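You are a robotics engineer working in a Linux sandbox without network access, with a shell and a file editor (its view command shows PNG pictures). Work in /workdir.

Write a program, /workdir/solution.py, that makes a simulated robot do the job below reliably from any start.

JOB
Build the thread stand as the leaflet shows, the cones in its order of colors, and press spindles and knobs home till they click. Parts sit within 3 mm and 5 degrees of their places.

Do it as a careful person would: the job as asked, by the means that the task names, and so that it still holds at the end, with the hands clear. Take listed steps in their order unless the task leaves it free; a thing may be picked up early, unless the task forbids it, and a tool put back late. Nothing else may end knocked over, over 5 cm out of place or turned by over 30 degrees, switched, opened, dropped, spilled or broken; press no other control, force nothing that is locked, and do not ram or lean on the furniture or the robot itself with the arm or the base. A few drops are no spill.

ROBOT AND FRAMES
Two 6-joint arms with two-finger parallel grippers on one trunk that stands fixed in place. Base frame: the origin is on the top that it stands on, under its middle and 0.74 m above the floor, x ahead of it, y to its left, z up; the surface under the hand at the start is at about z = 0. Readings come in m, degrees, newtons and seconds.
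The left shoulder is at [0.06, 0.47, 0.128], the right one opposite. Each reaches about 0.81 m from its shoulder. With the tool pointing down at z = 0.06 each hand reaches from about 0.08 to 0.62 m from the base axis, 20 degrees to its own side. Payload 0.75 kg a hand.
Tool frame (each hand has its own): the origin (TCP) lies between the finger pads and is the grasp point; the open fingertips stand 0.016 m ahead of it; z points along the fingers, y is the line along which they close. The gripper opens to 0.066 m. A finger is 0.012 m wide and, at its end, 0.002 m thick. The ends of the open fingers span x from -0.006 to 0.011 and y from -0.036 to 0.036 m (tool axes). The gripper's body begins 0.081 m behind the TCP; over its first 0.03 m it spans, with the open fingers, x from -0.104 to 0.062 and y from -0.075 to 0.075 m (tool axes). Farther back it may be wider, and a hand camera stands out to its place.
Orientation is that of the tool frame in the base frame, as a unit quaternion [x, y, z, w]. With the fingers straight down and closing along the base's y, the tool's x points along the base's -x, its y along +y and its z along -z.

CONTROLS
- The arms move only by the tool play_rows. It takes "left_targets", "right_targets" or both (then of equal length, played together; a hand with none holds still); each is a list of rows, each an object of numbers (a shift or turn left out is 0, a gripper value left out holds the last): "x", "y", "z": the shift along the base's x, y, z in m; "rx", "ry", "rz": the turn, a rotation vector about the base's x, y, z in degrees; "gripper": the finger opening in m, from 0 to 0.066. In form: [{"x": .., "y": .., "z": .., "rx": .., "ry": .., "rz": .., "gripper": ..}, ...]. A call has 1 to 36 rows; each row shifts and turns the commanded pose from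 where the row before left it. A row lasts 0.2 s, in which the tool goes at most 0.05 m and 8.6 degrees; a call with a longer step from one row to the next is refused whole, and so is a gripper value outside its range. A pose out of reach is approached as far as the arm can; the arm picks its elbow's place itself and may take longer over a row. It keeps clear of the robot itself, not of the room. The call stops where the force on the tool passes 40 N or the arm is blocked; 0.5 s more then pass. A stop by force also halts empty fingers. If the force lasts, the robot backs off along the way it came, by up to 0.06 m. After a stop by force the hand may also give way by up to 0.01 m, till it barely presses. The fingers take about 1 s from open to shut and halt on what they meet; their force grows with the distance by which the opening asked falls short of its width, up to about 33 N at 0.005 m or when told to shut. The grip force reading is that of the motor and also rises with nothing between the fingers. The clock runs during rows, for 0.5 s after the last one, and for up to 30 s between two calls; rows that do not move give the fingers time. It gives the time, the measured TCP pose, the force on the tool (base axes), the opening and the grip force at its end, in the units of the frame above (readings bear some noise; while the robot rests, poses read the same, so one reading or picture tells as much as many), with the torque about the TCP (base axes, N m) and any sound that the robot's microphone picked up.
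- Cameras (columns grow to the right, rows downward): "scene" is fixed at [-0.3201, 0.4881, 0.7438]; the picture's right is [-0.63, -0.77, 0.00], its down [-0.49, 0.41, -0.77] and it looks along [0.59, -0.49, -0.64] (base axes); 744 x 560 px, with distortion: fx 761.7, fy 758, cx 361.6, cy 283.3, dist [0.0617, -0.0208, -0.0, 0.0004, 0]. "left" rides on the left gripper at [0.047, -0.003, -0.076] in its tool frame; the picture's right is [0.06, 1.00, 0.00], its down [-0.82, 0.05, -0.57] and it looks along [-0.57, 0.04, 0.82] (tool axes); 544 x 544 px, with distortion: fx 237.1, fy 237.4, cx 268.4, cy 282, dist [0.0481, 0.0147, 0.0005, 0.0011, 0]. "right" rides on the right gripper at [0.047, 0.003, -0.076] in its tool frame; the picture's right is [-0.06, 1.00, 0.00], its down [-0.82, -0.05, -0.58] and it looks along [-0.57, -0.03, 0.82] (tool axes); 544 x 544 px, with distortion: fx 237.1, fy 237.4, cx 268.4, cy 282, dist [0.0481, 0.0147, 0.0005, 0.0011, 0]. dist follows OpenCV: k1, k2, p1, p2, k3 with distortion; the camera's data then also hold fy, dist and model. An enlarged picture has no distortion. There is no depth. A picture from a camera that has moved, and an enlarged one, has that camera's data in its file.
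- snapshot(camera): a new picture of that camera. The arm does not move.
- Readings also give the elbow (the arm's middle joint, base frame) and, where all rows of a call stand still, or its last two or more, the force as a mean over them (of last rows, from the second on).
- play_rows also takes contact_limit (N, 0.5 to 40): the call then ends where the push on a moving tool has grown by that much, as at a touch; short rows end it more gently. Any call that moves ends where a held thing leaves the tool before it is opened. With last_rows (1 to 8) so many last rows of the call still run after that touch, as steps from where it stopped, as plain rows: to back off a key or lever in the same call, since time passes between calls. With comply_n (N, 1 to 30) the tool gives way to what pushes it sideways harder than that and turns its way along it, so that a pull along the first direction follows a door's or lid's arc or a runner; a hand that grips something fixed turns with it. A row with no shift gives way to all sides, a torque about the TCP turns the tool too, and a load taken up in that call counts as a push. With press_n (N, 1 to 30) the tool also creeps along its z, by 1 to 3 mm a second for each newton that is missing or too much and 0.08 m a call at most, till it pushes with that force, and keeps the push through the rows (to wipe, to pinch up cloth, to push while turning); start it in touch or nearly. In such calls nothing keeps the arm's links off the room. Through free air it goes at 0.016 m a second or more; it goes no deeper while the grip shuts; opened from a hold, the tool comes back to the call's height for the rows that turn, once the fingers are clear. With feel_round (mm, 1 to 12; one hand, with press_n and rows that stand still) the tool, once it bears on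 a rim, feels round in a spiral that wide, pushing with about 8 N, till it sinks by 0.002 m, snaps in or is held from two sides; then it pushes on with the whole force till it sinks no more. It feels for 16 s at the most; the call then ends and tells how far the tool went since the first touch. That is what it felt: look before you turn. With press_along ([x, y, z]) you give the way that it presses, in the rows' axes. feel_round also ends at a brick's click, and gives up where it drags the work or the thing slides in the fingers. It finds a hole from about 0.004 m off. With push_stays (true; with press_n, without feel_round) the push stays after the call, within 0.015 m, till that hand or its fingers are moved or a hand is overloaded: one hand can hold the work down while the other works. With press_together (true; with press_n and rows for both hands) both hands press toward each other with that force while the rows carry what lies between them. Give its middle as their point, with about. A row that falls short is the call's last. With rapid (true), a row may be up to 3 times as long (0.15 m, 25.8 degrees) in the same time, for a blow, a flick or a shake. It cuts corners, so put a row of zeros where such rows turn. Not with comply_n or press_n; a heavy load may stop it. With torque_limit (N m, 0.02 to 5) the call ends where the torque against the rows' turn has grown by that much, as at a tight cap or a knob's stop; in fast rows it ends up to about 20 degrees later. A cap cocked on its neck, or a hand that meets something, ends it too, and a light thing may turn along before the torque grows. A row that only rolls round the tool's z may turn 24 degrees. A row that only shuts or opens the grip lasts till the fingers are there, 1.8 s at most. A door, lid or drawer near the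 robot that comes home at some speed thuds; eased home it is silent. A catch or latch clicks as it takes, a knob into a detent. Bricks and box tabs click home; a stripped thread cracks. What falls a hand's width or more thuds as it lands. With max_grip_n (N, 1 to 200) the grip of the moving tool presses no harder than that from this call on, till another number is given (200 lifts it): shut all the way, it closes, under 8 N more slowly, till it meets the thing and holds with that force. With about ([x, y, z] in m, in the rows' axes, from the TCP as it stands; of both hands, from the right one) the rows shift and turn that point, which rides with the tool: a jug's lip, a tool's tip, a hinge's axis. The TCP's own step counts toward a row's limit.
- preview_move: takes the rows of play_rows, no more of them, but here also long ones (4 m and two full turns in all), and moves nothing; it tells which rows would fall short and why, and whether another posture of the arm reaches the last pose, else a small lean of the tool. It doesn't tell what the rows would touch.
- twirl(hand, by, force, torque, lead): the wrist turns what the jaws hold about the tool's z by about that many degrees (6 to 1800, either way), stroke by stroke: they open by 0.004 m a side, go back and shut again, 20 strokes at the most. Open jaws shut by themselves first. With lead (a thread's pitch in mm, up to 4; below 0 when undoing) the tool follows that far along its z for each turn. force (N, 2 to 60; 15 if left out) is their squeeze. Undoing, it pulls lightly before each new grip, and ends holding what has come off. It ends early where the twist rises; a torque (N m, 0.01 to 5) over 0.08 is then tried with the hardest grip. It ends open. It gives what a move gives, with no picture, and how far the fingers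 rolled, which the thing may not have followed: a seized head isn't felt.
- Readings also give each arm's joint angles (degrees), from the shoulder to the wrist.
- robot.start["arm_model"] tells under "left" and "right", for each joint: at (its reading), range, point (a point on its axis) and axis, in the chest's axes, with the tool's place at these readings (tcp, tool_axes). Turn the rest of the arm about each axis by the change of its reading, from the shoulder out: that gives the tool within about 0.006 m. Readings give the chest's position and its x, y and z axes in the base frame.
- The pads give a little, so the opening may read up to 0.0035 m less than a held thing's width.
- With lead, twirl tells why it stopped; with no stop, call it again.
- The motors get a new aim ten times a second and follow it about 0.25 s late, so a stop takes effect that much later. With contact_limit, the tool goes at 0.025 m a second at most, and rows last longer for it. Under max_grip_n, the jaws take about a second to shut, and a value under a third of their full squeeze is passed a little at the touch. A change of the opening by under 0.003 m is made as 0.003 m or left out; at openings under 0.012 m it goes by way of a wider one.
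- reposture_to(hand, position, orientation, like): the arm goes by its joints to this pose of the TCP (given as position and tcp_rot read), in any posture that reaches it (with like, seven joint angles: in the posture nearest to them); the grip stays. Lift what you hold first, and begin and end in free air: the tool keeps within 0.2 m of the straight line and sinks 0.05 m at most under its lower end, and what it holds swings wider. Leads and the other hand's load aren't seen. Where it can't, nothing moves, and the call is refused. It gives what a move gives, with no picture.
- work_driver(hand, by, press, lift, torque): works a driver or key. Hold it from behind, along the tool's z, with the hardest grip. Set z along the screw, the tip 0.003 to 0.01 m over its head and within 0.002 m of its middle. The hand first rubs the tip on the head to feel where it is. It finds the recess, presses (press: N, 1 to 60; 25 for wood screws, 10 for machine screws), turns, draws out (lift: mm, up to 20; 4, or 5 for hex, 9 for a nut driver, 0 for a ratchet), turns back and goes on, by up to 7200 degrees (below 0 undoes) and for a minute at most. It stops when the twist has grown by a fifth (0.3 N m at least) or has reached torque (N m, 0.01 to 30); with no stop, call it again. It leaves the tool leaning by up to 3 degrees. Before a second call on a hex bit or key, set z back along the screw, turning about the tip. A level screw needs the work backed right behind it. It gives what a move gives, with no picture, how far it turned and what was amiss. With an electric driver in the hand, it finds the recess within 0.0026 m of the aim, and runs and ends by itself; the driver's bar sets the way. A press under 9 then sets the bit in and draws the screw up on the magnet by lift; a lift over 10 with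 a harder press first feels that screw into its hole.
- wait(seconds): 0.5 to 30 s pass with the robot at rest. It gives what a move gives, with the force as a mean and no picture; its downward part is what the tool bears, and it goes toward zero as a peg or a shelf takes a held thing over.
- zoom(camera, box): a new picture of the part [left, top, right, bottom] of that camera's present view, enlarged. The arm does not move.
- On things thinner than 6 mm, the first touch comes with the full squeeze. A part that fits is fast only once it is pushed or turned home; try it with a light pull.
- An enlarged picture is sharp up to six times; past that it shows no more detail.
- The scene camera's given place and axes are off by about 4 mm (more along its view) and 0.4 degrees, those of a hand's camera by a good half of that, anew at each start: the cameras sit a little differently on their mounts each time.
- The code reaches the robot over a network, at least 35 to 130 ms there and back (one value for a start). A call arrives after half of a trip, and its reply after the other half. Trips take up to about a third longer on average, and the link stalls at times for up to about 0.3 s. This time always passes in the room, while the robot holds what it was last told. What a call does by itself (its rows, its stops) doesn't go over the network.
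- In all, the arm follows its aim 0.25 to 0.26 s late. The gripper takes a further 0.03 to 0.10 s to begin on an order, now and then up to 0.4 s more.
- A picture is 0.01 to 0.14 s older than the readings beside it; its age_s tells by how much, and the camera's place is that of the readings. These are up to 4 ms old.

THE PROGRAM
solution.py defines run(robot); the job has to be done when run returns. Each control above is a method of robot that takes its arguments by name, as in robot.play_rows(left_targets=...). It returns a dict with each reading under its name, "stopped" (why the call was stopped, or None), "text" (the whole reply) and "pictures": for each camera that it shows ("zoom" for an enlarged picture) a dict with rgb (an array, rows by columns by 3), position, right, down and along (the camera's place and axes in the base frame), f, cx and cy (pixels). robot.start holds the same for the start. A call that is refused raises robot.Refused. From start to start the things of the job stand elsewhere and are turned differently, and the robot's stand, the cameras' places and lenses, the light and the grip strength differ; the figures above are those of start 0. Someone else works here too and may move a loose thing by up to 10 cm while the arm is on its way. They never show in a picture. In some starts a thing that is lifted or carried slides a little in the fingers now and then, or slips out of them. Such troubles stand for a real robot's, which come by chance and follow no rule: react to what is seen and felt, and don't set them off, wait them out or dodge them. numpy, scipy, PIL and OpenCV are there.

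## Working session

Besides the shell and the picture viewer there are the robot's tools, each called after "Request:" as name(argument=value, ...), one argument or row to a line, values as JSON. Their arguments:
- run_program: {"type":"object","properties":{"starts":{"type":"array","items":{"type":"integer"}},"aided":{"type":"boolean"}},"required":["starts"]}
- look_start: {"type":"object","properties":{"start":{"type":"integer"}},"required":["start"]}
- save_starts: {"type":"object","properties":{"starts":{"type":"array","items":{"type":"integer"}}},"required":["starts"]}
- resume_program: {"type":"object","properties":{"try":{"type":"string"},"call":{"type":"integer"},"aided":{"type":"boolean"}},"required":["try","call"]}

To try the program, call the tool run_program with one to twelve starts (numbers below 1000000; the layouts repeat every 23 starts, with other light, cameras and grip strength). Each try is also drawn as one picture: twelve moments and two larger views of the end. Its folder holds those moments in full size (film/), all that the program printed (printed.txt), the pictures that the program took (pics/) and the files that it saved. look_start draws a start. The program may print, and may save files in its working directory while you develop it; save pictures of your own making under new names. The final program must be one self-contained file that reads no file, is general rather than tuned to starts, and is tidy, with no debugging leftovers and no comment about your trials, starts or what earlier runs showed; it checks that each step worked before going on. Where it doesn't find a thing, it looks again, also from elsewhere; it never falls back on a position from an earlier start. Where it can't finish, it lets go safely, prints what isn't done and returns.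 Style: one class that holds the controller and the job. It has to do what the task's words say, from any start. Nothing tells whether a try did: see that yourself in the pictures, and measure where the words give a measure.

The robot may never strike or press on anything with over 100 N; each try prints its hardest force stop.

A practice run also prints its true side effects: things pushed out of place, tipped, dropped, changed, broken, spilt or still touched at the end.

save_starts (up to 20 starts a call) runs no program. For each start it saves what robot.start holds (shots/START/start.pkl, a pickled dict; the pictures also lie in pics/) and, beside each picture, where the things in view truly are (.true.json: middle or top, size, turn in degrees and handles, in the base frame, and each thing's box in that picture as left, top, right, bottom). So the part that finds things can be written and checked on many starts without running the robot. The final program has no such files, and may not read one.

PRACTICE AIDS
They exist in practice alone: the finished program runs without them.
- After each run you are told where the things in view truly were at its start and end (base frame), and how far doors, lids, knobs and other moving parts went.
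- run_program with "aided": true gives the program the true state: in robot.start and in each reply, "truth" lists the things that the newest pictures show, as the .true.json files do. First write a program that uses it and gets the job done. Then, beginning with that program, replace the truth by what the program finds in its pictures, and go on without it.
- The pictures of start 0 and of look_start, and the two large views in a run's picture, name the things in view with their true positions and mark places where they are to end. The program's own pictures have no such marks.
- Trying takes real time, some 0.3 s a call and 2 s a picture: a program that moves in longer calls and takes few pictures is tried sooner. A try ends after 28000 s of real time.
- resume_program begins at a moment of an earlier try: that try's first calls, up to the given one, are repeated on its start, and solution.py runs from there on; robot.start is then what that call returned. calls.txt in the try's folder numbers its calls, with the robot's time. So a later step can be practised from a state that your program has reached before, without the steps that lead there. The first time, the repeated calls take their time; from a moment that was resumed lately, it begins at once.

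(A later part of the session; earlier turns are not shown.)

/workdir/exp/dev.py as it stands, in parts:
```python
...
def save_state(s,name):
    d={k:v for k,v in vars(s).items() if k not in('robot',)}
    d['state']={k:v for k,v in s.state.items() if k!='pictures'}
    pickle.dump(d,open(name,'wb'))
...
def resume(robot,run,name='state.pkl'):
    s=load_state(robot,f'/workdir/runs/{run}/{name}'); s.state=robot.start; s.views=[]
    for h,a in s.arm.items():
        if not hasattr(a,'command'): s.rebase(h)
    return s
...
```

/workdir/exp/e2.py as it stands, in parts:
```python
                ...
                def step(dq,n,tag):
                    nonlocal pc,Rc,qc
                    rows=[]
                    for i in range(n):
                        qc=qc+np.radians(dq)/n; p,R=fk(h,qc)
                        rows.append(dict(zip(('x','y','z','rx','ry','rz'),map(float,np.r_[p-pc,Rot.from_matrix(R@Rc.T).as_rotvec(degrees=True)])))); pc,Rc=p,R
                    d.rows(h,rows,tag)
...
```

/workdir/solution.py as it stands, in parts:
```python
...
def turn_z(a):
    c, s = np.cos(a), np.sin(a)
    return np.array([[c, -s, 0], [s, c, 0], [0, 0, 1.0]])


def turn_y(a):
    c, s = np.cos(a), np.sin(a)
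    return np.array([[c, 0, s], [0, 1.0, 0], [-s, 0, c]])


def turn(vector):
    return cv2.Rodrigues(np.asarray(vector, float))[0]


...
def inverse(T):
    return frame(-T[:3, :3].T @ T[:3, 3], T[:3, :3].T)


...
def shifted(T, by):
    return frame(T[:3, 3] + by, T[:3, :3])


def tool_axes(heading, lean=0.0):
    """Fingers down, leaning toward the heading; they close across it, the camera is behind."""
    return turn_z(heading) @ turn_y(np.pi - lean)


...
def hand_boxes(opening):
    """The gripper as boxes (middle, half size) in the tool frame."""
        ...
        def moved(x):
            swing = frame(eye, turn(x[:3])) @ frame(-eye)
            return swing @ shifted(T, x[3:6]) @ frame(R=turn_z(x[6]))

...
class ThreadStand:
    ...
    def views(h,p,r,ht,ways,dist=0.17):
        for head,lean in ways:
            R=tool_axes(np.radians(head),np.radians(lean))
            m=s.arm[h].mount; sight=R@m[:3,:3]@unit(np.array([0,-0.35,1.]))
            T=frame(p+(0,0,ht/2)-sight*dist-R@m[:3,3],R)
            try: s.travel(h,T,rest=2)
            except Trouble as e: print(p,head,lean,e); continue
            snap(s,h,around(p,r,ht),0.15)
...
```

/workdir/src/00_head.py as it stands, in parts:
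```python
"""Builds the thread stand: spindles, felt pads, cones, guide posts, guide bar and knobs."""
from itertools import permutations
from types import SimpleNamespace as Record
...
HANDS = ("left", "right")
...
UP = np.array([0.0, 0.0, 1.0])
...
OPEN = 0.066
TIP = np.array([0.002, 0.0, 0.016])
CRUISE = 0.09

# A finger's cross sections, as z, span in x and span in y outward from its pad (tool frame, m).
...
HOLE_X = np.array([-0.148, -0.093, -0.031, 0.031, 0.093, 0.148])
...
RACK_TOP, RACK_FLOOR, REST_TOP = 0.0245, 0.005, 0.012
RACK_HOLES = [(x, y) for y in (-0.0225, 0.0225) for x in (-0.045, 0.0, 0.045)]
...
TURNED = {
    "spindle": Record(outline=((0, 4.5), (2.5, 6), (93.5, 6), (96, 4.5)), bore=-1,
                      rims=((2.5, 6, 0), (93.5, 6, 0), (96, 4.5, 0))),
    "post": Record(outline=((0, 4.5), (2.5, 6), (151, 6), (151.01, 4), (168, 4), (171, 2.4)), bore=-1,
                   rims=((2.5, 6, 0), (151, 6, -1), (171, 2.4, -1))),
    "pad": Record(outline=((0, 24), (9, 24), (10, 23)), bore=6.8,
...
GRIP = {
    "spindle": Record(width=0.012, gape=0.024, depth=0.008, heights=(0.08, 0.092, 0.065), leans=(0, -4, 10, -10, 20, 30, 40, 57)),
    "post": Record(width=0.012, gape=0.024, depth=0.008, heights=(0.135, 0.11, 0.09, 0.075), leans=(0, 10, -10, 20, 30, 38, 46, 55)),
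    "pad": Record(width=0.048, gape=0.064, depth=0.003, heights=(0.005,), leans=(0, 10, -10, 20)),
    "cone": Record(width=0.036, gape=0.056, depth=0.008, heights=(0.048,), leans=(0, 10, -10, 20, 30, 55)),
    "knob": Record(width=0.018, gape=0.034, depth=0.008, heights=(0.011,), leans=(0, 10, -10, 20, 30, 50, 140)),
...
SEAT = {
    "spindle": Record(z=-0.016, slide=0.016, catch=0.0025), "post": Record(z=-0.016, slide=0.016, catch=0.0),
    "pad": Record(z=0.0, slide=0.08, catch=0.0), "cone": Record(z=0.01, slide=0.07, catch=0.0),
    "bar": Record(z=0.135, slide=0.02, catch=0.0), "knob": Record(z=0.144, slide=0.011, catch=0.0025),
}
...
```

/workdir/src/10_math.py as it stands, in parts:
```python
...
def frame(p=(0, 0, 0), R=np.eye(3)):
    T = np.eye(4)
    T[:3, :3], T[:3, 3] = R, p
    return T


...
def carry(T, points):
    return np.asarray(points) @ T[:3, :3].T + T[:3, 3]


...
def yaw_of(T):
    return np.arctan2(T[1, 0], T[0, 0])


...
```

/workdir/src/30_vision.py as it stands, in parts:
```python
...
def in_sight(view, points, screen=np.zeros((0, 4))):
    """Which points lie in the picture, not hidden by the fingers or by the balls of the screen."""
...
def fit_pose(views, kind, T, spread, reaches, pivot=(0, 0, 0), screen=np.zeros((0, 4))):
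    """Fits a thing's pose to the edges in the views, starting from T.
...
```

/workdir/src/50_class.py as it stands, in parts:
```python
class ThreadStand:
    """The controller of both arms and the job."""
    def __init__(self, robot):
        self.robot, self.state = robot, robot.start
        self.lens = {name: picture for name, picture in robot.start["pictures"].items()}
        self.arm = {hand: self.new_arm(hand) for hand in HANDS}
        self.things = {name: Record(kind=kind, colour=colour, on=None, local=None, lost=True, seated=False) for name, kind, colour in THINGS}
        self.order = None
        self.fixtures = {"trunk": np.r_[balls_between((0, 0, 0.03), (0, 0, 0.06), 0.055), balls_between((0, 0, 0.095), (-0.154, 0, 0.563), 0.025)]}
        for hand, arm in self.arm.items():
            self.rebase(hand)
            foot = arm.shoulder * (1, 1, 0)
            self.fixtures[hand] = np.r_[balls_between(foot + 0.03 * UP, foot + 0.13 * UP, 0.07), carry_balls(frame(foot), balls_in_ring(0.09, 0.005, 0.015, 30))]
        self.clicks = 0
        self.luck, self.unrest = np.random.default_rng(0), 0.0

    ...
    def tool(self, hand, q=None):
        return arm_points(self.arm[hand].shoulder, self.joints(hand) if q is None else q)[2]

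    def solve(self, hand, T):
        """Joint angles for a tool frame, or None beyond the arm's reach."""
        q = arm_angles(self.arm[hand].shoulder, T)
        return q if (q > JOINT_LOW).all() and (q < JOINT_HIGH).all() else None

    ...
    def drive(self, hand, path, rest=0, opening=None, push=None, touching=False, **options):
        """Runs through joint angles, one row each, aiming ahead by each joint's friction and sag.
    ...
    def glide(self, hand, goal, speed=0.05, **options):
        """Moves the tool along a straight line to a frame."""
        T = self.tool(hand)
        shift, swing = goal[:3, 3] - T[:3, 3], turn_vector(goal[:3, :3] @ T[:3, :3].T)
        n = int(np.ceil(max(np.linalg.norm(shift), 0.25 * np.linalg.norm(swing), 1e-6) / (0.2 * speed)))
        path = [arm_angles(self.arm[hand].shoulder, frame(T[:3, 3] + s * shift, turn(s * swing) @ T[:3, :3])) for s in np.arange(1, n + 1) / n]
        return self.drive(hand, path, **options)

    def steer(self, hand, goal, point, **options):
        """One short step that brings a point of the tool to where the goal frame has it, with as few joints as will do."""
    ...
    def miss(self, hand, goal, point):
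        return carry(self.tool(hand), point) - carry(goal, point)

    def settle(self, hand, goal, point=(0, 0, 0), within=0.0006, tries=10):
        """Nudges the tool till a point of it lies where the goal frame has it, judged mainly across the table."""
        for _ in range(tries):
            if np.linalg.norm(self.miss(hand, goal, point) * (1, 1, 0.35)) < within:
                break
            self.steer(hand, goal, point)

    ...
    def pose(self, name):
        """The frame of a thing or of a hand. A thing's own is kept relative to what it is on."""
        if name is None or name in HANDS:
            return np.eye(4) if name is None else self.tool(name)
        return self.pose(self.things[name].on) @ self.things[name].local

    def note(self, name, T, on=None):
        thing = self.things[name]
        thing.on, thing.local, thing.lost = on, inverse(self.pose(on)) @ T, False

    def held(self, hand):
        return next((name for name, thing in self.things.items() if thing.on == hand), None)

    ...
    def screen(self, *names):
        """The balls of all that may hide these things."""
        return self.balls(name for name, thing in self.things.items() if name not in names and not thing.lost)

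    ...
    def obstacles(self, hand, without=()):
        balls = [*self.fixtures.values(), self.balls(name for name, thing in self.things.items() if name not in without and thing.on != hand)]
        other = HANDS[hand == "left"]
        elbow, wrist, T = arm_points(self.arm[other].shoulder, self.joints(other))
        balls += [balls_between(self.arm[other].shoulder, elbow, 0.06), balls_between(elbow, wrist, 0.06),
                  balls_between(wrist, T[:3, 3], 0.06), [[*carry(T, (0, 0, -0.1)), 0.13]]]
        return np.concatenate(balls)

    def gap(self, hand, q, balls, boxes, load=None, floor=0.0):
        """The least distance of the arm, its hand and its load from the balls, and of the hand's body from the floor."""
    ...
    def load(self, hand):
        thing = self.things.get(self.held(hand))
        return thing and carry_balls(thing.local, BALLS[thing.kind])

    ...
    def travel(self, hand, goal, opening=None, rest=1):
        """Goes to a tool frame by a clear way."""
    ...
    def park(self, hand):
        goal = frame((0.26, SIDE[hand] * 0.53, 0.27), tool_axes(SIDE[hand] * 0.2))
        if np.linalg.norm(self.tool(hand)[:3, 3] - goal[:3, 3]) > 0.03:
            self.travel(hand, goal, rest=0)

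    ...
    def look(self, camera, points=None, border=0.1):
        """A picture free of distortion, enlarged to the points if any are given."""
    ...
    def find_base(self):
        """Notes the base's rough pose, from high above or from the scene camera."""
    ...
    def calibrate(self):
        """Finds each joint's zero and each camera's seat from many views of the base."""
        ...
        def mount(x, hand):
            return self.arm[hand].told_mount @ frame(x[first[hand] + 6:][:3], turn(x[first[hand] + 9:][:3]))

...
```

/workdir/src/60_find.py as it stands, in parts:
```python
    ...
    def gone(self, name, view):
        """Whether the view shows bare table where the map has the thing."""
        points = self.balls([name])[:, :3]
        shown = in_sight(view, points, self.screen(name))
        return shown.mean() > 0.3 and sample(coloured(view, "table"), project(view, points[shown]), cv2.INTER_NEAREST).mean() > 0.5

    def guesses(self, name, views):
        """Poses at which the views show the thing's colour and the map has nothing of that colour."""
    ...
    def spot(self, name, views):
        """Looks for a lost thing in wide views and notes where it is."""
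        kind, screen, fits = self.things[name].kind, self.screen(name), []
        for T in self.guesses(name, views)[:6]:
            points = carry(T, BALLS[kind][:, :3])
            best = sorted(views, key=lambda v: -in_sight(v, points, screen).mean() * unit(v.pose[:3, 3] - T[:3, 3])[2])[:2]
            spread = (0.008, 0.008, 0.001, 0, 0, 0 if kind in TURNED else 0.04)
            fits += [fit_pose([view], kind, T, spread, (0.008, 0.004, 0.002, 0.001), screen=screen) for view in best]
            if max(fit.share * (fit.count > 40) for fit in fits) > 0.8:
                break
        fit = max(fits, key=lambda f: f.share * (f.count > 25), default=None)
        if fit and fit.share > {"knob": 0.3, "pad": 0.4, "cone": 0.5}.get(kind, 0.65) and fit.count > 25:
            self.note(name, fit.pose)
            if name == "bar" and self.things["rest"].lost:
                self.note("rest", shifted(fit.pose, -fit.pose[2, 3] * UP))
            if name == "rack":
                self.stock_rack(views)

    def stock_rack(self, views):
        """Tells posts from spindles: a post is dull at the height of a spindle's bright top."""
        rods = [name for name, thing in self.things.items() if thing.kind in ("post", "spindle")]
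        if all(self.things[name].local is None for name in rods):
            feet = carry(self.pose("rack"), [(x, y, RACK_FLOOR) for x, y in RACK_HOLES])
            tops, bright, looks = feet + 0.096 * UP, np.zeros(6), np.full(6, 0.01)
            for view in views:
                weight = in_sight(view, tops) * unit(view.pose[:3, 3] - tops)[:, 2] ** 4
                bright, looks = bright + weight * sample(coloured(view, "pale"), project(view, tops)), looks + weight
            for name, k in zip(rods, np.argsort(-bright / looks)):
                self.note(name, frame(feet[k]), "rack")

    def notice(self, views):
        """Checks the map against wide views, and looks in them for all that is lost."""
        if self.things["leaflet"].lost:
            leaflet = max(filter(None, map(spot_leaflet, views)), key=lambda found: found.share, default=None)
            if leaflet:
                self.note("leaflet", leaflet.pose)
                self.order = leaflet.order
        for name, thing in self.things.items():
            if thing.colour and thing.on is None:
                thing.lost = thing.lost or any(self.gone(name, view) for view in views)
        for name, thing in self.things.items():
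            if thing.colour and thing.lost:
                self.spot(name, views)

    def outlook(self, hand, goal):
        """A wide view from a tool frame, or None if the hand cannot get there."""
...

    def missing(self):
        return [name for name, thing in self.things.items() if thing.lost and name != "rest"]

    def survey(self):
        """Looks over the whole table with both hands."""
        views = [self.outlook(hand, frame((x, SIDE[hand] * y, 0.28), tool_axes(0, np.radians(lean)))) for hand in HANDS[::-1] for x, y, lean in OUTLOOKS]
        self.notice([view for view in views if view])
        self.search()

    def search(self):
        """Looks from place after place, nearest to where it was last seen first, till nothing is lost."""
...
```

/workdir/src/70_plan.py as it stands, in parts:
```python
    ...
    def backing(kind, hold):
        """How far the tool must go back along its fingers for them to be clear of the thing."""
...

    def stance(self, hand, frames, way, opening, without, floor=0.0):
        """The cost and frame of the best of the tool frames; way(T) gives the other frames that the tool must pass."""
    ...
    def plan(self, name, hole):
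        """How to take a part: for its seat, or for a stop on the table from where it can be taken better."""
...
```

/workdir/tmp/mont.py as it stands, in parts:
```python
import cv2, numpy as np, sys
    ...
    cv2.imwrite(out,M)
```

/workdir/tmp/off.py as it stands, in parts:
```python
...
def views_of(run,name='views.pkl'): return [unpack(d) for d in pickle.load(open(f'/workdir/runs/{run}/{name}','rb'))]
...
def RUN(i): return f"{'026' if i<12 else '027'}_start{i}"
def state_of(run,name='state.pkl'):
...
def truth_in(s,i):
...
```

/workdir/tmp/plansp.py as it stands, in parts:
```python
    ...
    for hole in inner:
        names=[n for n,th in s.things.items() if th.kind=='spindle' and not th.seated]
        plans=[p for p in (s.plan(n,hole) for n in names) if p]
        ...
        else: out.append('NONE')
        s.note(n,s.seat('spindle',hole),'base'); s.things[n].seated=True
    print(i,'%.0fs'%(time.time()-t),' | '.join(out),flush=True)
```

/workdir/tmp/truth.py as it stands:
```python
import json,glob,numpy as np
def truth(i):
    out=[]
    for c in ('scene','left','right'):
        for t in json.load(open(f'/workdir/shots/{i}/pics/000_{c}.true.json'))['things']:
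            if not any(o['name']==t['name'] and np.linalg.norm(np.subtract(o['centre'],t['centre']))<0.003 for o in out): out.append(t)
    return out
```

```bash
cd /workdir && cat > tmp/rack.py <<'E'
exec(open('/workdir/tmp/off.py').read())
import time
for i in map(int,sys.argv[1:]):
    vs=views_of(RUN(i))[:10]; s=state_of(RUN(i)); s.notice(vs); tr=truth_in(s,i); t=time.time()
    feet = carry(s.pose("rack"), [(x, y, RACK_FLOOR) for x, y in RACK_HOLES])
    out=[]
    for f in feet:
        k,d=min(((k,np.linalg.norm(T[:2,3]-f[:2])) for k,T in tr if k in('post','spindle')),key=lambda p:p[1])
        use=[v for v in vs if in_sight(v,f+np.outer([0.02,0.171],UP)).all()]
        sc=[]
        for kind in('post','spindle'):
            fits=[fit_pose([v],kind,frame(f),(0.002,0.002,0.001,0,0,0),(0.003,0.001)) for v in use]
            sc.append(np.mean([x.share for x in fits]))
        out.append(f"{k[0]}{len(use)} {sc[0]-sc[1]:+.2f}({d*1e3:.0f})")
    print(i,'%.1fs'%(time.time()-t),'  '.join(out),flush=True)
E
export OMP_NUM_THREADS=1 OPENBLAS_NUM_THREADS=1; (python3 tmp/rack.py $(seq 0 11) > tmp/p1.txt &  python3 tmp/rack.py $(seq 12 22) > tmp/p2.txt; wait); cat tmp/p1.txt tmp/p2.txt
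```

```text
0 0.1s p3 +0.28(1)  s3 -0.31(1)  p2 +0.32(1)  s1 -0.38(1)  s2 -0.32(1)  s2 -0.41(1)
1 0.0s p2 +0.32(7)  s1 -0.37(8)  p1 +0.14(9)  s1 -0.35(7)  s0 +nan(7)  s0 +nan(8)
2 0.1s p3 +0.33(3)  s2 -0.30(3)  p2 +0.34(3)  s2 -0.35(4)  s2 -0.36(3)  s1 -0.31(3)
3 0.0s p1 +0.33(1)  s1 -0.38(1)  p1 +0.34(1)  s1 -0.28(1)  s1 -0.35(0)  s1 -0.31(1)
4 0.1s p3 +0.38(0)  s3 -0.34(1)  p2 +0.30(1)  s2 -0.37(1)  s1 -0.43(0)  s1 -0.39(1)
5 0.1s p2 +0.35(6)  s1 -0.31(6)  s1 +0.37(42)  s2 -0.32(4)  s1 -0.33(5)  s1 -0.30(5)
6 0.1s p1 +0.41(2)  s1 -0.31(2)  p1 +0.36(1)  s1 -0.32(1)  s1 -0.39(1)  s1 -0.25(1)
7 0.0s p1 +0.28(1)  s1 -0.39(0)  p1 +0.45(1)  s1 -0.33(2)  s1 -0.34(1)  s1 -0.41(1)
8 0.1s p2 +0.36(4)  s2 -0.37(4)  p1 +0.38(5)  s2 -0.31(5)  s1 -0.37(5)  s1 -0.33(6)
9 0.0s p1 +0.40(6)  s0 +nan(6)  p1 +0.27(6)  s1 -0.28(6)  s0 +nan(7)  s0 +nan(8)
10 0.1s p3 +0.32(2)  s2 -0.39(2)  p0 +nan(2)  s2 -0.35(2)  s1 -0.35(2)  s0 +nan(2)
11 0.0s p2 +0.33(6)  s1 -0.27(7)  p1 +0.41(7)  s1 -0.37(7)  s0 +nan(7)  s0 +nan(8)
12 0.1s p3 +0.32(5)  s3 -0.27(5)  p2 +0.28(5)  s3 -0.27(6)  s2 -0.30(6)  s2 -0.35(6)
13 0.1s p3 +0.35(4)  s2 -0.34(4)  p1 +0.35(3)  s2 -0.26(5)  s2 -0.40(5)  s1 -0.34(4)
14 0.1s p2 +0.36(2)  s1 -0.25(1)  p1 +0.40(2)  s1 -0.36(1)  s1 -0.31(1)  s1 -0.38(1)
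15 0.0s p1 +0.27(3)  s1 -0.44(4)  p0 +nan(4)  s1 -0.40(4)  s1 -0.26(5)  s1 -0.29(4)
16 0.1s p2 +0.40(8)  s2 -0.37(8)  p1 +0.38(8)  s2 -0.37(9)  s1 -0.34(9)  s1 -0.35(9)
17 0.0s p1 +0.31(3)  s0 +nan(3)  p0 +nan(2)  s1 -0.31(3)  s1 -0.29(3)  s1 -0.42(3)
18 0.1s p1 +0.40(3)  s2 -0.42(3)  p1 +0.33(4)  s1 -0.35(3)  s1 -0.41(3)  s0 +nan(2)
19 0.0s p1 +0.32(4)  s1 -0.28(4)  p1 +0.38(4)  s0 +nan(4)  s1 -0.37(4)  s1 -0.37(4)
20 0.1s p3 +0.37(4)  s2 -0.32(3)  p2 +0.31(4)  s2 -0.36(5)  s2 -0.25(5)  s1 -0.28(5)
21 0.1s p2 +0.19(3)  s2 -0.35(3)  p1 +0.37(3)  s1 -0.35(4)  s0 +nan(4)  s0 +nan(5)
22 0.1s p2 +0.31(2)  s2 -0.30(2)  p2 +0.30(2)  s3 -0.27(1)  s2 -0.43(2)  s1 -0.34(1)
numpy/_core/fromnumeric.py:3860: RuntimeWarning: Mean of empty slice.
  return _methods._mean(a, axis=axis, dtype=dtype,
numpy/_core/_methods.py:144: RuntimeWarning: invalid value encountered in scalar divide
  ret = ret.dtype.type(ret / rcount)
numpy/_core/fromnumeric.py:3860: RuntimeWarning: Mean of empty slice.
  return _methods._mean(a, axis=axis, dtype=dtype,
numpy/_core/_methods.py:144: RuntimeWarning: invalid value encountered in scalar divide
  ret = ret.dtype.type(ret / rcount)
```

```bash
cd /workdir && sed -i 's/np.outer(\[0.02,0.171\],UP)/np.outer([0.06,0.125],UP)/' tmp/rack.py && export OMP_NUM_THREADS=1 OPENBLAS_NUM_THREADS=1; (python3 tmp/rack.py $(seq 0 11) > tmp/p1.txt &  python3 tmp/rack.py $(seq 12 22) > tmp/p2.txt; wait) 2>/dev/null; cat tmp/p1.txt tmp/p2.txt; cat tmp/truth.py; python3 -c "
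import json;print(json.load(open('/workdir/shots/16/pics/000_scene.true.json')))" | head -c 1500
```

```text
0 0.1s p3 +0.28(1)  s3 -0.31(1)  p3 +0.31(1)  s3 -0.27(1)  s2 -0.32(1)  s2 -0.41(1)
1 0.0s p3 +0.29(7)  s1 -0.37(8)  p1 +0.14(9)  s1 -0.35(7)  s0 +nan(7)  s0 +nan(8)
2 0.1s p3 +0.33(3)  s3 -0.26(3)  p2 +0.34(3)  s3 -0.30(4)  s2 -0.36(3)  s2 -0.30(3)
3 0.1s p1 +0.33(1)  s1 -0.38(1)  p1 +0.34(1)  s1 -0.28(1)  s1 -0.35(0)  s1 -0.31(1)
4 0.1s p3 +0.38(0)  s3 -0.34(1)  p3 +0.28(1)  s2 -0.37(1)  s2 -0.34(0)  s1 -0.39(1)
5 0.1s p3 +0.34(6)  s1 -0.31(6)  s1 +0.37(42)  s3 -0.28(4)  s1 -0.33(5)  s1 -0.30(5)
6 0.0s p1 +0.41(2)  s1 -0.31(2)  p1 +0.36(1)  s1 -0.32(1)  s1 -0.39(1)  s1 -0.25(1)
7 0.1s p1 +0.28(1)  s1 -0.39(0)  p1 +0.45(1)  s1 -0.33(2)  s1 -0.34(1)  s1 -0.41(1)
8 0.1s p3 +0.37(4)  s2 -0.37(4)  p1 +0.38(5)  s3 -0.28(5)  s2 -0.32(5)  s1 -0.33(6)
9 0.1s p1 +0.40(6)  s1 +0.00(6)  p1 +0.27(6)  s1 -0.28(6)  s1 -0.22(7)  s1 -0.32(8)
10 0.1s p3 +0.32(2)  s2 -0.39(2)  p1 +0.22(2)  s3 -0.26(2)  s1 -0.35(2)  s1 -0.29(2)
11 0.1s p2 +0.33(6)  s1 -0.27(7)  p1 +0.41(7)  s2 -0.33(7)  s0 +nan(7)  s1 -0.21(8)
12 0.1s p3 +0.32(5)  s3 -0.27(5)  p3 +0.27(5)  s3 -0.27(6)  s3 -0.29(6)  s2 -0.35(6)
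13 0.1s p3 +0.35(4)  s3 -0.29(4)  p1 +0.35(3)  s3 -0.29(5)  s2 -0.40(5)  s1 -0.34(4)
14 0.1s p2 +0.36(2)  s1 -0.25(1)  p1 +0.40(2)  s1 -0.36(1)  s1 -0.31(1)  s1 -0.38(1)
15 0.1s p3 +0.20(3)  s1 -0.44(4)  p0 +nan(4)  s1 -0.40(4)  s1 -0.26(5)  s1 -0.29(4)
16 0.1s p3 +0.39(8)  s3 -0.20(8)  p1 +0.38(8)  s2 -0.37(9)  s1 -0.34(9)  s1 -0.35(9)
17 0.0s p1 +0.31(3)  s1 -0.14(3)  p0 +nan(2)  s1 -0.31(3)  s1 -0.29(3)  s1 -0.42(3)
18 0.1s p3 +0.31(3)  s2 -0.42(3)  p1 +0.33(4)  s1 -0.35(3)  s1 -0.41(3)  s0 +nan(2)
19 0.0s p1 +0.32(4)  s1 -0.28(4)  p1 +0.38(4)  s0 +nan(4)  s1 -0.37(4)  s1 -0.37(4)
20 0.1s p3 +0.37(4)  s3 -0.21(3)  p2 +0.31(4)  s3 -0.35(5)  s2 -0.25(5)  s1 -0.28(5)
21 0.1s p3 +0.20(3)  s2 -0.35(3)  p1 +0.37(3)  s1 -0.35(4)  s0 +nan(4)  s1 -0.16(5)
22 0.1s p3 +0.29(2)  s3 -0.31(2)  p2 +0.30(2)  s3 -0.27(1)  s3 -0.36(2)  s2 -0.19(1)
import json,glob,numpy as np
def truth(i):
    out=[]
    for c in ('scene','left','right'):
        for t in json.load(open(f'/workdir/shots/{i}/pics/000_{c}.true.json'))['things']:
            if not any(o['name']==t['name'] and np.linalg.norm(np.subtract(o['centre'],t['centre']))<0.003 for o in out): out.append(t)
    return out
{'time_s': 0.0, 'things': [{'name': 'thread stand base', 'centre': [0.271, 0.08, 0.011], 'size': [0.336, 0.084, 0.021], 'yaw': 91.0, 'tilt': 0, 'foot_top_z': [0.0, 0.021], 'box': [312, 241, 423, 359]}, {'name': 'felt pad', 'centre': [0.48, -0.178, 0.005], 'size': [0.048, 0.048, 0.01], 'yaw': -32.0, 'tilt': 0, 'foot_top_z': [0.0, 0.01], 'box': [510, 337, 536, 358]}, {'name': 'embroidery cone', 'centre': [0.391, 0.043, 0.035], 'size': [0.044, 0.042, 0.07], 'yaw': -100.0, 'tilt': 0, 'foot_top_z': [0.0, 0.07], 'box': [411, 264, 432, 299]}, {'name': 'felt pad', 'centre': [0.09, -0.265, 0.005], 'size': [0.048, 0.048, 0.01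], 'yaw': 85.0, 'tilt': 0, 'foot_top_z': [0.0, 0.01], 'box': [344, 455, 375, 487]}, {'name': 'embroidery cone', 'centre': [0.369, 0.183, 0.035], 'size': [0.044, 0.042, 0.07], 'yaw': -121.0, 'tilt': 0, 'foot_top_z': [0.0, 0.07], 'box': [371, 229, 391, 263]}, {'name': 'felt pad', 'centre': [0.35, -0.293, 0.005], 'size': [0.048, 0.048, 0.01], 'yaw': -153.0, 'tilt': 0, 'foot_top_z': [0.0, 0.01]}, {'name': 'embroidery cone', 'centre': [0.337, -0.129, 0.035], 'size': [0.044, 0.042, 0.07], 'yaw': -1.0, 'tilt': 0, 'foot_top_z': [0.0, 0.07], 'box': [432, 329, 458, 367]}, {'name': 'felt pad', 'centre': [0.264, -0.157, 0.005], 'size': [0.048, 0.048, 0.01], 'yaw': 22.0, 'tilt': 0, 'foot_top_z': [0.0, 0.01], 'box': [405, 368, 425, 380]}, {'name': 'embroidery cone', 'centre': [0.044, 0.196, 0.035], 'size': [0.044, 0.042, 0.07], 'yaw': -24.0, 'tilt': 0, 'foot_top_z': [0.0, 0.07],
```

```bash
cd /workdir && python3 - <<'E'
def sub(f,a,b,n=1):
    s=open(f).read(); assert a in s,(f,a); open(f,'w').write(s.replace(a,b,n))
s=open('src/60_find.py').read()
a=s.index('    def stock_rack'); b=s.index('    def notice')
s=s[:a]+s[b:]
s=s.replace('''            if name == "rack":
                self.stock_rack(views)
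''','')
s=s.replace('''        for T in self.guesses(name, views)[:6]:
''','''        for T in self.guesses(name, views)[:6] + ([] if self.things[name].local is None else [self.pose(name)]):
''')
s=s.replace('''    def missing(self):
        return [name for name, thing in self.things.items() if thing.lost and name != "rest"]
''','''    def viewpoints(self, point, distance, hands=HANDS):
        """Hands and tool frames whose camera sees the point from that far, the handiest first."""
        found = []
        for hand in hands:
            balls = self.obstacles(hand)
            for heading, lean in product(np.radians(np.arange(-180, 180, 20)), (0, -0.35, 0.35)):
                R = tool_axes(heading, lean)
                T = frame(point - R @ (self.arm[hand].mount[:3, 3] + distance * SIGHT), R)
                strain = self.strain(hand, T) + 3 * abs(lean)
                if strain < 6 and T[2, 3] > CRUISE + 0.02 and self.gap(hand, self.solve(hand, T), balls, hand_boxes(OPEN), self.load(hand)) > 0.02:
                    found.append((strain, hand, T))
        return [entry[1:] for entry in sorted(found, key=lambda entry: entry[0])]

    def stock_rack(self):
        """Tells the posts in the rack from the spindles by their outlines."""
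        rods = [name for name, thing in self.things.items() if thing.kind in ("spindle", "post")]
        for hand, T in self.viewpoints(self.pose("rack")[:3, 3] + 0.09 * UP, 0.3)[:12:2]:
            view = self.outlook(hand, T)
            self.notice([view] if view else [])
            if view and not self.things["rack"].lost:
                feet = carry(self.pose("rack"), [(x, y, RACK_FLOOR) for x, y in RACK_HOLES])
                view = self.look(hand, np.r_[feet, feet + 0.171 * UP])
                fits = [[fit_pose([view], kind, frame(foot), (0.003, 0.003, 0.001, 0, 0, 0), (0.004, 0.002, 0.001))
                         for kind in ("spindle", "post")] for foot in feet]
                fits.sort(key=lambda pair: pair[1].share - pair[0].share)
                tall = [int(self.things[name].kind == "post") for name in rods]
                LOG("rack", [(round(a.share, 2), round(b.share, 2)) for a, b in fits])  # dev
                if all(pair[k].share > max(0.4, pair[1 - k].share + 0.05) for pair, k in zip(fits, tall)):
                    for name, pair, k in zip(rods, fits, tall):
                        self.note(name, pair[k].pose, "rack")
                    return
        raise RuntimeError("the rods in the rack could not be told apart")

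    def missing(self):
        return [name for name, thing in self.things.items() if thing.lost and (thing.colour or thing.local is not None or name == "leaflet")]
''')
s=s.replace('''        self.notice([view for view in views if view])
        self.search()
''','''        self.notice([view for view in views if view])
        self.search()
        self.stock_rack()
''')
s=s.replace('''            self.note(name, fit.pose)
''','''            self.note(name, fit.pose)
            LOG("spotted", name, fit.pose[:3, 3] * 1e3, round(fit.share, 2), fit.count)  # dev
''')
s=s.replace('''                thing.lost = thing.lost or any(self.gone(name, view) for view in views)
''','''                if not thing.lost and any(self.gone(name, view) for view in views): LOG("GONE", name, self.pose(name)[:3, 3] * 1e3)  # dev
                thing.lost = thing.lost or any(self.gone(name, view) for view in views)
''')
open('src/60_find.py','w').write(s)
sub('src/00_head.py','import permutations','import permutations, product')
sub('src/00_head.py','CRUISE = 0.09\n','SIGHT = np.array([-0.6, 0.0, 0.8])\nCRUISE = 0.09\n')
E
cat > src/75_handle.py <<'E'

    # ---- Measuring parts

    def close_up(self, hand, balls):
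        return self.look(hand, np.concatenate([balls[:, :3] + balls[:, 3:] * way for way in np.r_[np.eye(3), -np.eye(3)]]))

    def measure(self, name, views, spread, pivot=(0, 0, 0), reach=0.004):
        """Fits a thing to the views near where the map has it, and notes the pose; tells whether it was found there."""
        thing = self.things[name]
        fit = fit_pose(views, thing.kind, self.pose(name), spread, (reach, reach / 2, 0.001, 0.0005), pivot, self.screen(name))
        LOG("  measure", name, round(fit.share, 2), fit.count, (carry(fit.pose, pivot) - carry(self.pose(name), pivot)) * 1e3, np.degrees(fit.pose[:2, 2]), np.sqrt(np.diag(fit.cover))[:3] * 1e3)  # dev
        found = fit.share > 0.4 and fit.count > 20
        if found:
            self.note(name, fit.pose, thing.on)
        return found

    def locate(self, hand, name):
        """Measures where a part lies, from close by."""
        kind = self.things[name].kind
        tilt = 0.01 if kind in ("spindle", "post") else 0.003
        view = self.close_up(hand, self.balls([name]))
        return self.measure(name, [view], (0.004, 0.004, 0.0015, tilt, tilt, 0.03 * (kind == "bar")), GRIP[kind].heights[0] * UP, 0.005)

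    def check_hold(self, hand):
        """Measures how the held part sits in the fingers, where it may have slid or swung."""
        name = self.held(hand)
        thing, grip = self.things[name], GRIP[self.things[name].kind]
        if self.width(hand) < 0.3 * grip.width:
            raise RuntimeError(f"the {name} slipped from the fingers")
        view = self.close_up(hand, self.balls([name]) + (0, 0, 0, 0.008))
        pivot, best = carry(inverse(thing.local), TIP - grip.depth * UP), None
        for swing, sink in sorted(product((0, 0.07, -0.07, 0.14, -0.14, 0.22, -0.22), (0, 0.005, 0.01, -0.004)), key=lambda p: abs(p[0]) + 14 * abs(p[1])):
            T = view.tool @ thing.local @ frame(pivot - sink * UP, turn_y(swing)) @ frame(-pivot)
            fit = fit_pose([view], thing.kind, T, (0.002, 0.0007, 0.003, 0.015, 0.05, 0.02 * (name == "bar")), (0.003, 0.0015, 0.0007, 0.0005), pivot)
            if best is None or fit.share > best.share + 0.05:
                best = fit
            if best.share > 0.65:
                break
        LOG("  hold", name, round(best.share, 2), best.count, (swing, sink), "moved", (inverse(view.tool) @ best.pose - thing.local)[:3, 3] * 1e3, np.degrees((inverse(view.tool) @ best.pose - thing.local)[:3, 2]), "sd", np.sqrt(np.diag(best.cover))[:5] * 1e3, "w", round(self.width(hand) * 1e3, 1))  # dev
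        if best.share > 0.35:
            thing.local = inverse(view.tool) @ best.pose

    def measure_base(self, views, hole):
        """Measures the base afresh, true above all at that hole."""
        at = np.array([HOLE_X[hole], 0, 0])
        if not self.measure("base", views, (0.003, 0.003, 0.002, 0.003, 0.003, 0.01), at):
            self.things["base"].lost = True
            raise RuntimeError("the base is not where it was")
        R = turn_z(yaw_of(self.pose("base")))
        self.note("base", frame(carry(self.pose("base"), at) - R @ at, R))

    def rod_in(self, hole):
        return next((name for name, thing in self.things.items() if thing.kind in ("spindle", "post") and thing.hole == hole), None)

    def top(self, name):
        """The middle of a turned part's top, in its own frame."""
        return TURNED[self.things[name].kind].outline[-1][0] / 1000 * UP

    def find_mouth(self, hand, hole, wide):
        """Measures the point at which a part enters: the hole's mouth, or the top of the rod in it."""
        rod = self.rod_in(hole)
        mouth = carry(self.pose("base"), (HOLE_X[hole], 0, 0))
        view = self.close_up(hand, self.balls([rod]) + (0, 0, 0, 0.012) if rod else np.array([[*mouth, 0.03]]))
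        self.measure_base([wide, view], hole)
        if not rod:
            return carry(self.pose("base"), (HOLE_X[hole], 0, 0))
        self.measure(rod, [view], (0.0004, 0.0004, 0.0005, 0.012, 0.012, 0))
        return carry(self.pose(rod), self.top(rod))

    # ---- Handling parts

    def layout(self):
        return np.array([np.zeros(3) if thing.lost else self.pose(name)[:3, 3] for name, thing in self.things.items() if thing.on not in HANDS])

    def unmoved(self, layout):
        return np.abs(self.layout() - layout).max() < 0.006

    def pick(self, grasp):
        """Takes a part and lifts it; does nothing more once things turn out to have been moved."""
        hand, name, layout = grasp.hand, grasp.name, self.layout()
        thing, grip, planned = self.things[name], GRIP[self.things[name].kind], self.pose(name)
        LOG("pick", name, hand, "lean %.0f" % np.degrees(np.arccos(-grasp.hold[2, 2])), "cost %.1f" % grasp.total, "stop" if grasp.stop else "")  # dev

        def goal(back):
            if thing.kind == "bar":
                return self.pose(name) @ inverse(grasp.hold) @ frame((0, 0, -back))
            at = grip.heights[0] * UP
            return shifted(grasp.tool @ frame((0, 0, -back)), carry(self.pose(name), at) - carry(planned, at))

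        def still_there():
            found = self.locate(hand, name)
            thing.lost = not found
            self.notice([self.look(hand)])
            return found and self.unmoved(layout)

        self.park(HANDS[hand == "left"])
        self.travel(hand, grasp.watch, opening=grip.gape, rest=3)
        if not still_there():
            return
        if np.linalg.norm(goal(grasp.back)[:3, 3] - grasp.watch[:3, 3]) > 0.015:
            self.glide(hand, goal(grasp.back), 0.09, rest=2)
            if not still_there():
                return
        self.settle(hand, goal(grasp.back - 0.004), TIP, 0.0012)
        self.glide(hand, goal(0), 0.04)
        self.settle(hand, goal(0), TIP, 0.001, 4)
        LOG("  at grasp", self.miss(hand, goal(0), TIP) * 1e3)  # dev
        width = self.grip(hand, 0)
        if not -0.005 < width - grip.width < 0.003:
            self.let_go(hand, grip.gape, grasp.back)
            raise RuntimeError(f"the fingers missed the {name}")
        hold = inverse(self.tool(hand)) @ self.pose(name)
        if thing.kind in TURNED:
            hold = hold @ frame(R=turn_z(np.arctan2(-hold[1, 0], hold[1, 1])))
        hold[1, 3] -= carry(hold, (0, 0, carry(inverse(hold), TIP)[2]))[1]
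        thing.on, thing.local = hand, hold
        self.glide(hand, shifted(self.tool(hand), 0.04 * UP), 0.04, rest=2)
        self.check_hold(hand)

    def let_go(self, hand, opening, back):
        self.grip(hand, min(opening, OPEN))
        self.glide(hand, self.tool(hand) @ frame((0, 0, -back)), 0.06, rest=1)

    def upright(self, hand, R):
        """The tool axes nearest to R in which the held part stands straight."""
        return turn(np.cross(R @ self.things[self.held(hand)].local[:3, 2], UP)) @ R

    def set_down(self, hand, pose):
        """Sets the held part down on the table."""
        name = self.held(hand)
        thing, setting = self.things[name], self.setting(hand, name, self.things[name].local, pose)
        LOG("set down", name, pose[:3, 3] * 1e3)  # dev
        if setting.tool is None:
            raise RuntimeError(f"no way to set the {name} down")
        self.travel(hand, shifted(setting.tool, CRUISE * UP), rest=2)
        layout = self.layout()
        self.notice([self.look(hand)])
        self.check_hold(hand)
        setting = self.setting(hand, name, thing.local, pose)
        if setting.tool is not None and self.unmoved(layout):
            self.glide(hand, shifted(setting.tool, 0.008 * UP), 0.07)
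            self.glide(hand, shifted(setting.tool, -0.002 * UP), 0.02, touching=True)
            back, at = self.backing(thing.kind, thing.local), self.pose(name)[:3, 3]
            LOG("  down at", at * 1e3)  # dev
            self.note(name, shifted(pose, (at - pose[:3, 3]) * (1, 1, 0)))
            self.let_go(hand, GRIP[thing.kind].width + 0.012, back)

    def mate(self, hand, hole, seating):
        """Brings the held part over its hole or rod, feels it in, lowers it and lets go."""
        name, layout = self.held(hand), self.layout()
        thing, seat = self.things[name], SEAT[self.things[name].kind]
        LOG("mate", name, hole, "cost %.1f" % seating.cost, seating.drop)  # dev
        self.travel(hand, seating.hover, rest=3)
        wide, planned = self.look(hand), thing.local
        self.notice([wide])
        self.check_hold(hand)
        if not self.unmoved(layout) or np.abs(thing.local - planned)[:3, 2:].max(0) @ (1, 12) > 0.12:
            return
        mouth, foot, R = self.find_mouth(hand, hole, wide), thing.local[:3, 3], self.upright(hand, seating.tool[:3, :3])

        def at(height):
            return frame(mouth + height * UP - R @ foot, R)

        self.glide(hand, at(0.009), 0.04)
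        for nudge in ((0, 0, 0), (0, 0, 0), (1, 0, 0), (-1, 0, 0), (0, 1, 0), (0, -1, 0)):
            nudge = turn_z(yaw_of(frame(R=R))) @ nudge * 0.0013
            self.steer(hand, shifted(at(0.006), nudge), foot)
            self.settle(hand, shifted(at(0.0025), nudge), foot)
            before = self.miss(hand, at(0), foot)  # dev
            self.steer(hand, shifted(at(-0.006), nudge), foot, touching=True)
            LOG("  try", before * 1e3, self.miss(hand, at(0), foot) * 1e3)  # dev
            if self.miss(hand, at(0), foot)[2] < -0.0033:
                break
        else:
            self.glide(hand, at(0.02), 0.04)
            raise RuntimeError(f"the {name} did not go in")
        depth = seat.slide - seat.catch - seating.drop
        self.glide(hand, at(-depth - 0.001), 0.03, touching=True, rest=1)
        LOG("  lowered", self.miss(hand, at(-depth), foot) * 1e3, INFO(self, hand))  # dev
        back = self.backing(thing.kind, thing.local)
        self.note(name, shifted(self.seat(thing.kind, hole), seat.catch * UP), "base")
        thing.hole = hole
        self.let_go(hand, GRIP[thing.kind].width + 0.012, back)
        self.check_seat(hand, name)

    def check_seat(self, hand, name):
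        thing = self.things[name]
        tilt = 0.01 if thing.kind in ("spindle", "post") else 0.005
        self.measure(name, [self.close_up(hand, self.balls([name]))], (0.001, 0.001, 0.003, tilt, tilt, 0))

    def press(self, name):
        """Presses a part home with the tips of the shut fingers, harder and harder till it clicks."""
        top, stances = carry(self.pose(name), self.top(name)), []
        for hand in HANDS:
            frames = [frame(top - R @ TIP, R) for R in (tool_axes(heading) for heading in np.radians(np.arange(0, 360, 12)))]
            cost, T = self.stance(hand, frames, lambda T: [shifted(T, 0.03 * UP)], 0, [name])
            stances.append((cost + 10 * np.linalg.norm(top - self.arm[hand].shoulder), hand, T))
        cost, hand, T = min(stances, key=lambda stance: stance[0])
        if T is None:
            raise RuntimeError(f"no way to press the {name}")
        LOG("press", name, hand, "cost %.1f" % cost)  # dev
        self.park(HANDS[hand == "left"])
        self.travel(hand, shifted(T, 0.03 * UP), opening=0, rest=3)
        wide = self.look(hand)
        view = self.close_up(hand, self.balls([name]) + (0, 0, 0, 0.01))
        self.measure_base([wide, view], self.things[name].hole)
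        self.measure(name, [view], (0.001, 0.001, 0.0015, 0.012, 0.012, 0))
        goal = shifted(T, carry(self.pose(name), self.top(name)) - top)
        top, clicks = carry(goal, TIP), self.clicks
        self.glide(hand, shifted(goal, 0.008 * UP), 0.05)
        self.settle(hand, shifted(goal, 0.003 * UP), TIP, 0.0008)
        self.steer(hand, shifted(goal, -0.002 * UP), TIP, touching=True)
        for force in (12, 22, 28, 33, 38, 43, 48):
            stopped = self.drive(hand, [self.solve(hand, goal)], rest=1, push=(top, -force * UP))
            LOG("  push", force, self.miss(hand, goal, TIP) * 1e3, INFO(self, hand), self.clicks - clicks)  # dev
            if stopped or self.clicks > clicks or np.linalg.norm(self.miss(hand, goal, TIP)) > 0.008:
                break
        self.drive(hand, [self.solve(hand, goal)], touching=True)
        self.glide(hand, shifted(goal, 0.03 * UP), 0.05, rest=1)
        if self.clicks > clicks:
            self.things[name].home = True
            self.note(name, shifted(self.pose(name), -SEAT[self.things[name].kind].catch * UP), "base")
E
cat > src/80_job.py <<'E'

    # ---- The job

    def candidates(self, kind, hole):
        """The parts that may still go to that hole."""
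        return [name for name, thing in self.things.items()
                if thing.kind == kind and thing.hole is None and (kind != "cone" or thing.colour == self.order[hole - 1])]

    def part_at(self, kind, hole):
        return next((name for name, thing in self.things.items() if thing.kind == kind and thing.hole == hole), None)

    def advance(self, kind, hole):
        """Takes the next step toward having a part of that kind at the hole."""
        hand = next((hand for hand in HANDS if self.held(hand)), None)
        if hand:
            name = self.held(hand)
            seating = self.seating(hand, name, self.things[name].local, hole)
            if seating.cost < np.inf:
                return self.mate(hand, hole, seating)
            raise RuntimeError(f"no way to seat the {name}")
        self.search()
        plans = [self.plan(name, hole) for name in self.candidates(kind, hole) if not self.things[name].lost]
        grasp = min(filter(None, plans), key=lambda grasp: grasp.total, default=None)
        if grasp is None:
            raise RuntimeError(f"no {kind} can be taken")
        self.pick(grasp)
        if grasp.stop and self.held(grasp.hand):
            self.set_down(grasp.hand, grasp.stop.pose)

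    def insist(self, step, done, what):
        """Repeats a step till it is done, with other choices after each trouble."""
        self.unrest = 0.0
        for _ in range(12):
            if done():
                CHECKPOINT(self, what)  # dev
                return
            try:
                step()
            except RuntimeError as trouble:
                LOG("TROUBLE", trouble)  # dev
                self.unrest += 0.7
                self.recover()
        if not done():
            raise RuntimeError(f"could not {what}")

    def recover(self):
        for hand in HANDS:
            name = self.held(hand)
            if name and self.width(hand) < 0.3 * GRIP[self.things[name].kind].width:
                self.note(name, shifted(self.pose(name), -self.pose(name)[2, 3] * UP))
                self.things[name].lost = True

    def build(self):
        if self.things["rack"].lost:  # dev
            self.find_base()
            self.calibrate()
            CHECKPOINT(self, "calibrated")  # dev
            self.survey()
        rising = np.argsort(carry(self.pose("base"), np.outer(HOLE_X, (1, 0, 0)))[:, 1])
        inner, ends = list(rising[1:5]), list(rising[::5])
        for kind, holes in (("spindle", inner), ("pad", inner[::-1]), ("cone", inner), ("post", ends), ("bar", [0]), ("knob", ends[::-1])):
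            if kind == STOP_AT: return  # dev
            for hole in holes:
                self.insist(lambda: self.advance(kind, hole), lambda: self.part_at(kind, hole), f"put a {kind} in place")
            for name in [self.part_at(kind, hole) for hole in holes if SEAT[kind].catch]:
                self.insist(lambda: self.press(name), lambda: self.things[name].home, f"press the {name} home")
E
sed -i 's/lost=True, seated=False)/lost=True, hole=None, home=False)/' src/50_class.py exp/dev.py
sed -i 's/th.seated/(th.hole is not None)/; s/s.things\[n\].seated=True/s.things[n].hole=hole/' tmp/planall.py tmp/plansp.py
cat >> exp/dev.py <<'E'
STOP_AT=None
DEV=Record(calls=0,t=0,file=None,views={},notes=[])
def LOG(*a):
    line=f"[{DEV.calls} {DEV.t:.0f}s] "+' '.join(map(str,a))
    if DEV.file: DEV.file.write(line+'\n'); DEV.file.flush()
    elif os.environ.get('V'): print(line)
    if a[0] in('TROUBLE','GONE','HEARD','STOPPED'): DEV.notes.append(line[:150])
def INFO(s,h):
    st=s.state
    return f"F{np.array(st[h+'_ft_force'])} w{st[h+'_grip_width']*1e3:.1f} stop={st['stopped']}"
def CHECKPOINT(s,what):
    if DEV.file and not os.path.exists(f'state_{DEV.calls}.pkl'):
        LOG('checkpoint',what); save_state(s,f'state_{DEV.calls}.pkl'); pickle.dump(DEV.views,open('meta.pkl','wb'))
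class Counted:
    def __init__(s,robot): s.r=robot; s.start=robot.start; s.Refused=robot.Refused
    def __getattr__(s,k):
        def call(**kw):
            DEV.calls+=1
            out=getattr(s.r,k)(**kw); DEV.t=out.get('t',DEV.t)
            for l in out['text'].splitlines():
                if l.startswith('heard') and 'snap' not in l: LOG('HEARD',l)
            if out.get('stopped'): LOG('STOPPED',out['stopped'])
            return out
        return call
def start_dev(robot,run=None,call=0):
    DEV.file=open('log.txt','w'); DEV.calls=call; robot=Counted(robot)
    mv=ThreadStand.make_view
    def make_view(s,camera,picture):
        v=mv(s,camera,picture)
        DEV.views[DEV.calls]=dict({k:x for k,x in vars(v).items() if k in ('camera','f','centre','pose','tool','read_joints')},
            free=cv2.imencode('.png',v.free)[1].tobytes(),things=pickle.dumps(s.things),state={k:x for k,x in s.state.items() if k not in('pictures','truth')})
        return v
    ThreadStand.make_view=make_view
    if run is None: return ThreadStand(robot)
    return resume(robot,run,f'state_{call}.pkl' if os.path.exists(f'/workdir/runs/{run}/state_{call}.pkl') else 'state.pkl')
def finish_dev(s,job):
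    import traceback
    t=time.process_time()
    try: job(); msg='finished'
    except RuntimeError as e: msg='GAVE UP: '+str(e)
    except Exception: msg=traceback.format_exc()[-900:]
    LOG(msg); CHECKPOINT(s,'end'); pickle.dump(DEV.views,open('meta.pkl','wb'))
    print('\n'.join(DEV.notes[:8])); print(msg,f'calls {DEV.calls} cpu {time.process_time()-t:.0f}')
E
cat > exp/j1.py <<'E'
STOP_AT='bar'
def run(robot):
    s=start_dev(robot)
    finish_dev(s,s.build)
E
cat > build.sh <<'E'
#!/bin/bash
cd /workdir
if [ -n "$1" ]; then cat $(ls src/*.py | grep -v 99_) exp/dev.py "$@" > solution.py; else cat src/*.py | grep -v '# dev$' > solution.py; fi
python3 -m py_compile solution.py && wc -l solution.py
E
./build.sh exp/j1.py
```

```text
1587 solution.py
```

Request:
run_program(
  starts=[0],
)

```text
start 0: the program ran to its end; ended at 320 s after 237 calls; force stops 0; side effects: none; picture: runs/029_start0/film.png
truly, at the start (base frame, m): thread stand base middle [0.269, 0.007, 0.011], turned -92.0 degrees; felt pad middle [0.379, -0.1, 0.005], turned 95.0 degrees; embroidery cone middle [0.373, 0.015, 0.035], turned 2.0 degrees; felt pad middle [0.424, -0.404, 0.005], turned -24.0 degrees; embroidery cone middle [0.104, 0.11, 0.035], turned 20.0 degrees; felt pad middle [0.418, -0.273, 0.005], turned 145.0 degrees; embroidery cone middle [0.393, -0.185, 0.035], turned -100.0 degrees; felt pad middle [0.02, -0.132, 0.005], turned 139.0 degrees; embroidery cone middle [0.255, -0.258, 0.035], turned 167.0 degrees; thread guide bar middle [0.449, 0.023, 0.017], turned -87.0 degrees; guide post middle [0.281, 0.314, 0.091], turned -117.0 degrees; guide post middle [0.241, 0.233, 0.091], turned -117.0 degrees; spindle middle [0.242, 0.334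, 0.053], turned -117.0 degrees; spindle middle [0.222, 0.293, 0.053], turned -117.0 degrees; spindle middle [0.202, 0.253, 0.053], turned -117.0 degrees; spindle middle [0.261, 0.274, 0.053], turned -117.0 degrees
truly, at the end (base frame, m): thread stand base middle [0.269, 0.007, 0.011], turned -92.0 degrees; felt pad middle [0.379, -0.1, 0.005], turned 95.0 degrees; embroidery cone middle [0.373, 0.015, 0.035], turned 2.0 degrees; felt pad middle [0.424, -0.404, 0.005], turned -24.0 degrees; embroidery cone middle [0.104, 0.11, 0.035], turned 20.0 degrees; felt pad middle [0.418, -0.273, 0.005], turned 145.0 degrees; embroidery cone middle [0.393, -0.185, 0.035], turned -100.0 degrees; felt pad middle [0.02, -0.132, 0.005], turned 139.0 degrees; embroidery cone middle [0.255, -0.258, 0.035], turned 167.0 degrees; thread guide bar middle [0.449, 0.023, 0.017], turned -87.0 degrees; guide post middle [0.28, 0.316, 0.091], turned -117.0 degrees; guide post middle [0.24, 0.235, 0.091], turned -116.0 degrees; spindle middle [0.273, -0.086, 0.055], turned -130.0 degrees; spindle middle [0.277, 0.038, 0.055], turned -147.0 degrees; spindle middle [0.275, -0.024, 0.055], turned -162.0 degrees; spindle middle [0.278, 0.1, 0.055], turned -30.0 degrees
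[127 194s] TROUBLE the spindle 4 did not go in
[161 234s] GONE pad 1 [ 412.01 -281.75   -0.4 ]
[214 295s] GONE red cone [106.25 108.94  -0.33]
[237 320s] TROUBLE no way to press the spindle 4
[237 320s] TROUBLE no way to press the spindle 4
[237 320s] TROUBLE no way to press the spindle 4
[237 320s] TROUBLE no way to press the spindle 4
[237 320s] TROUBLE no way to press the spindle 4
GAVE UP: could not press the spindle 4 home calls 237 cpu 24
```

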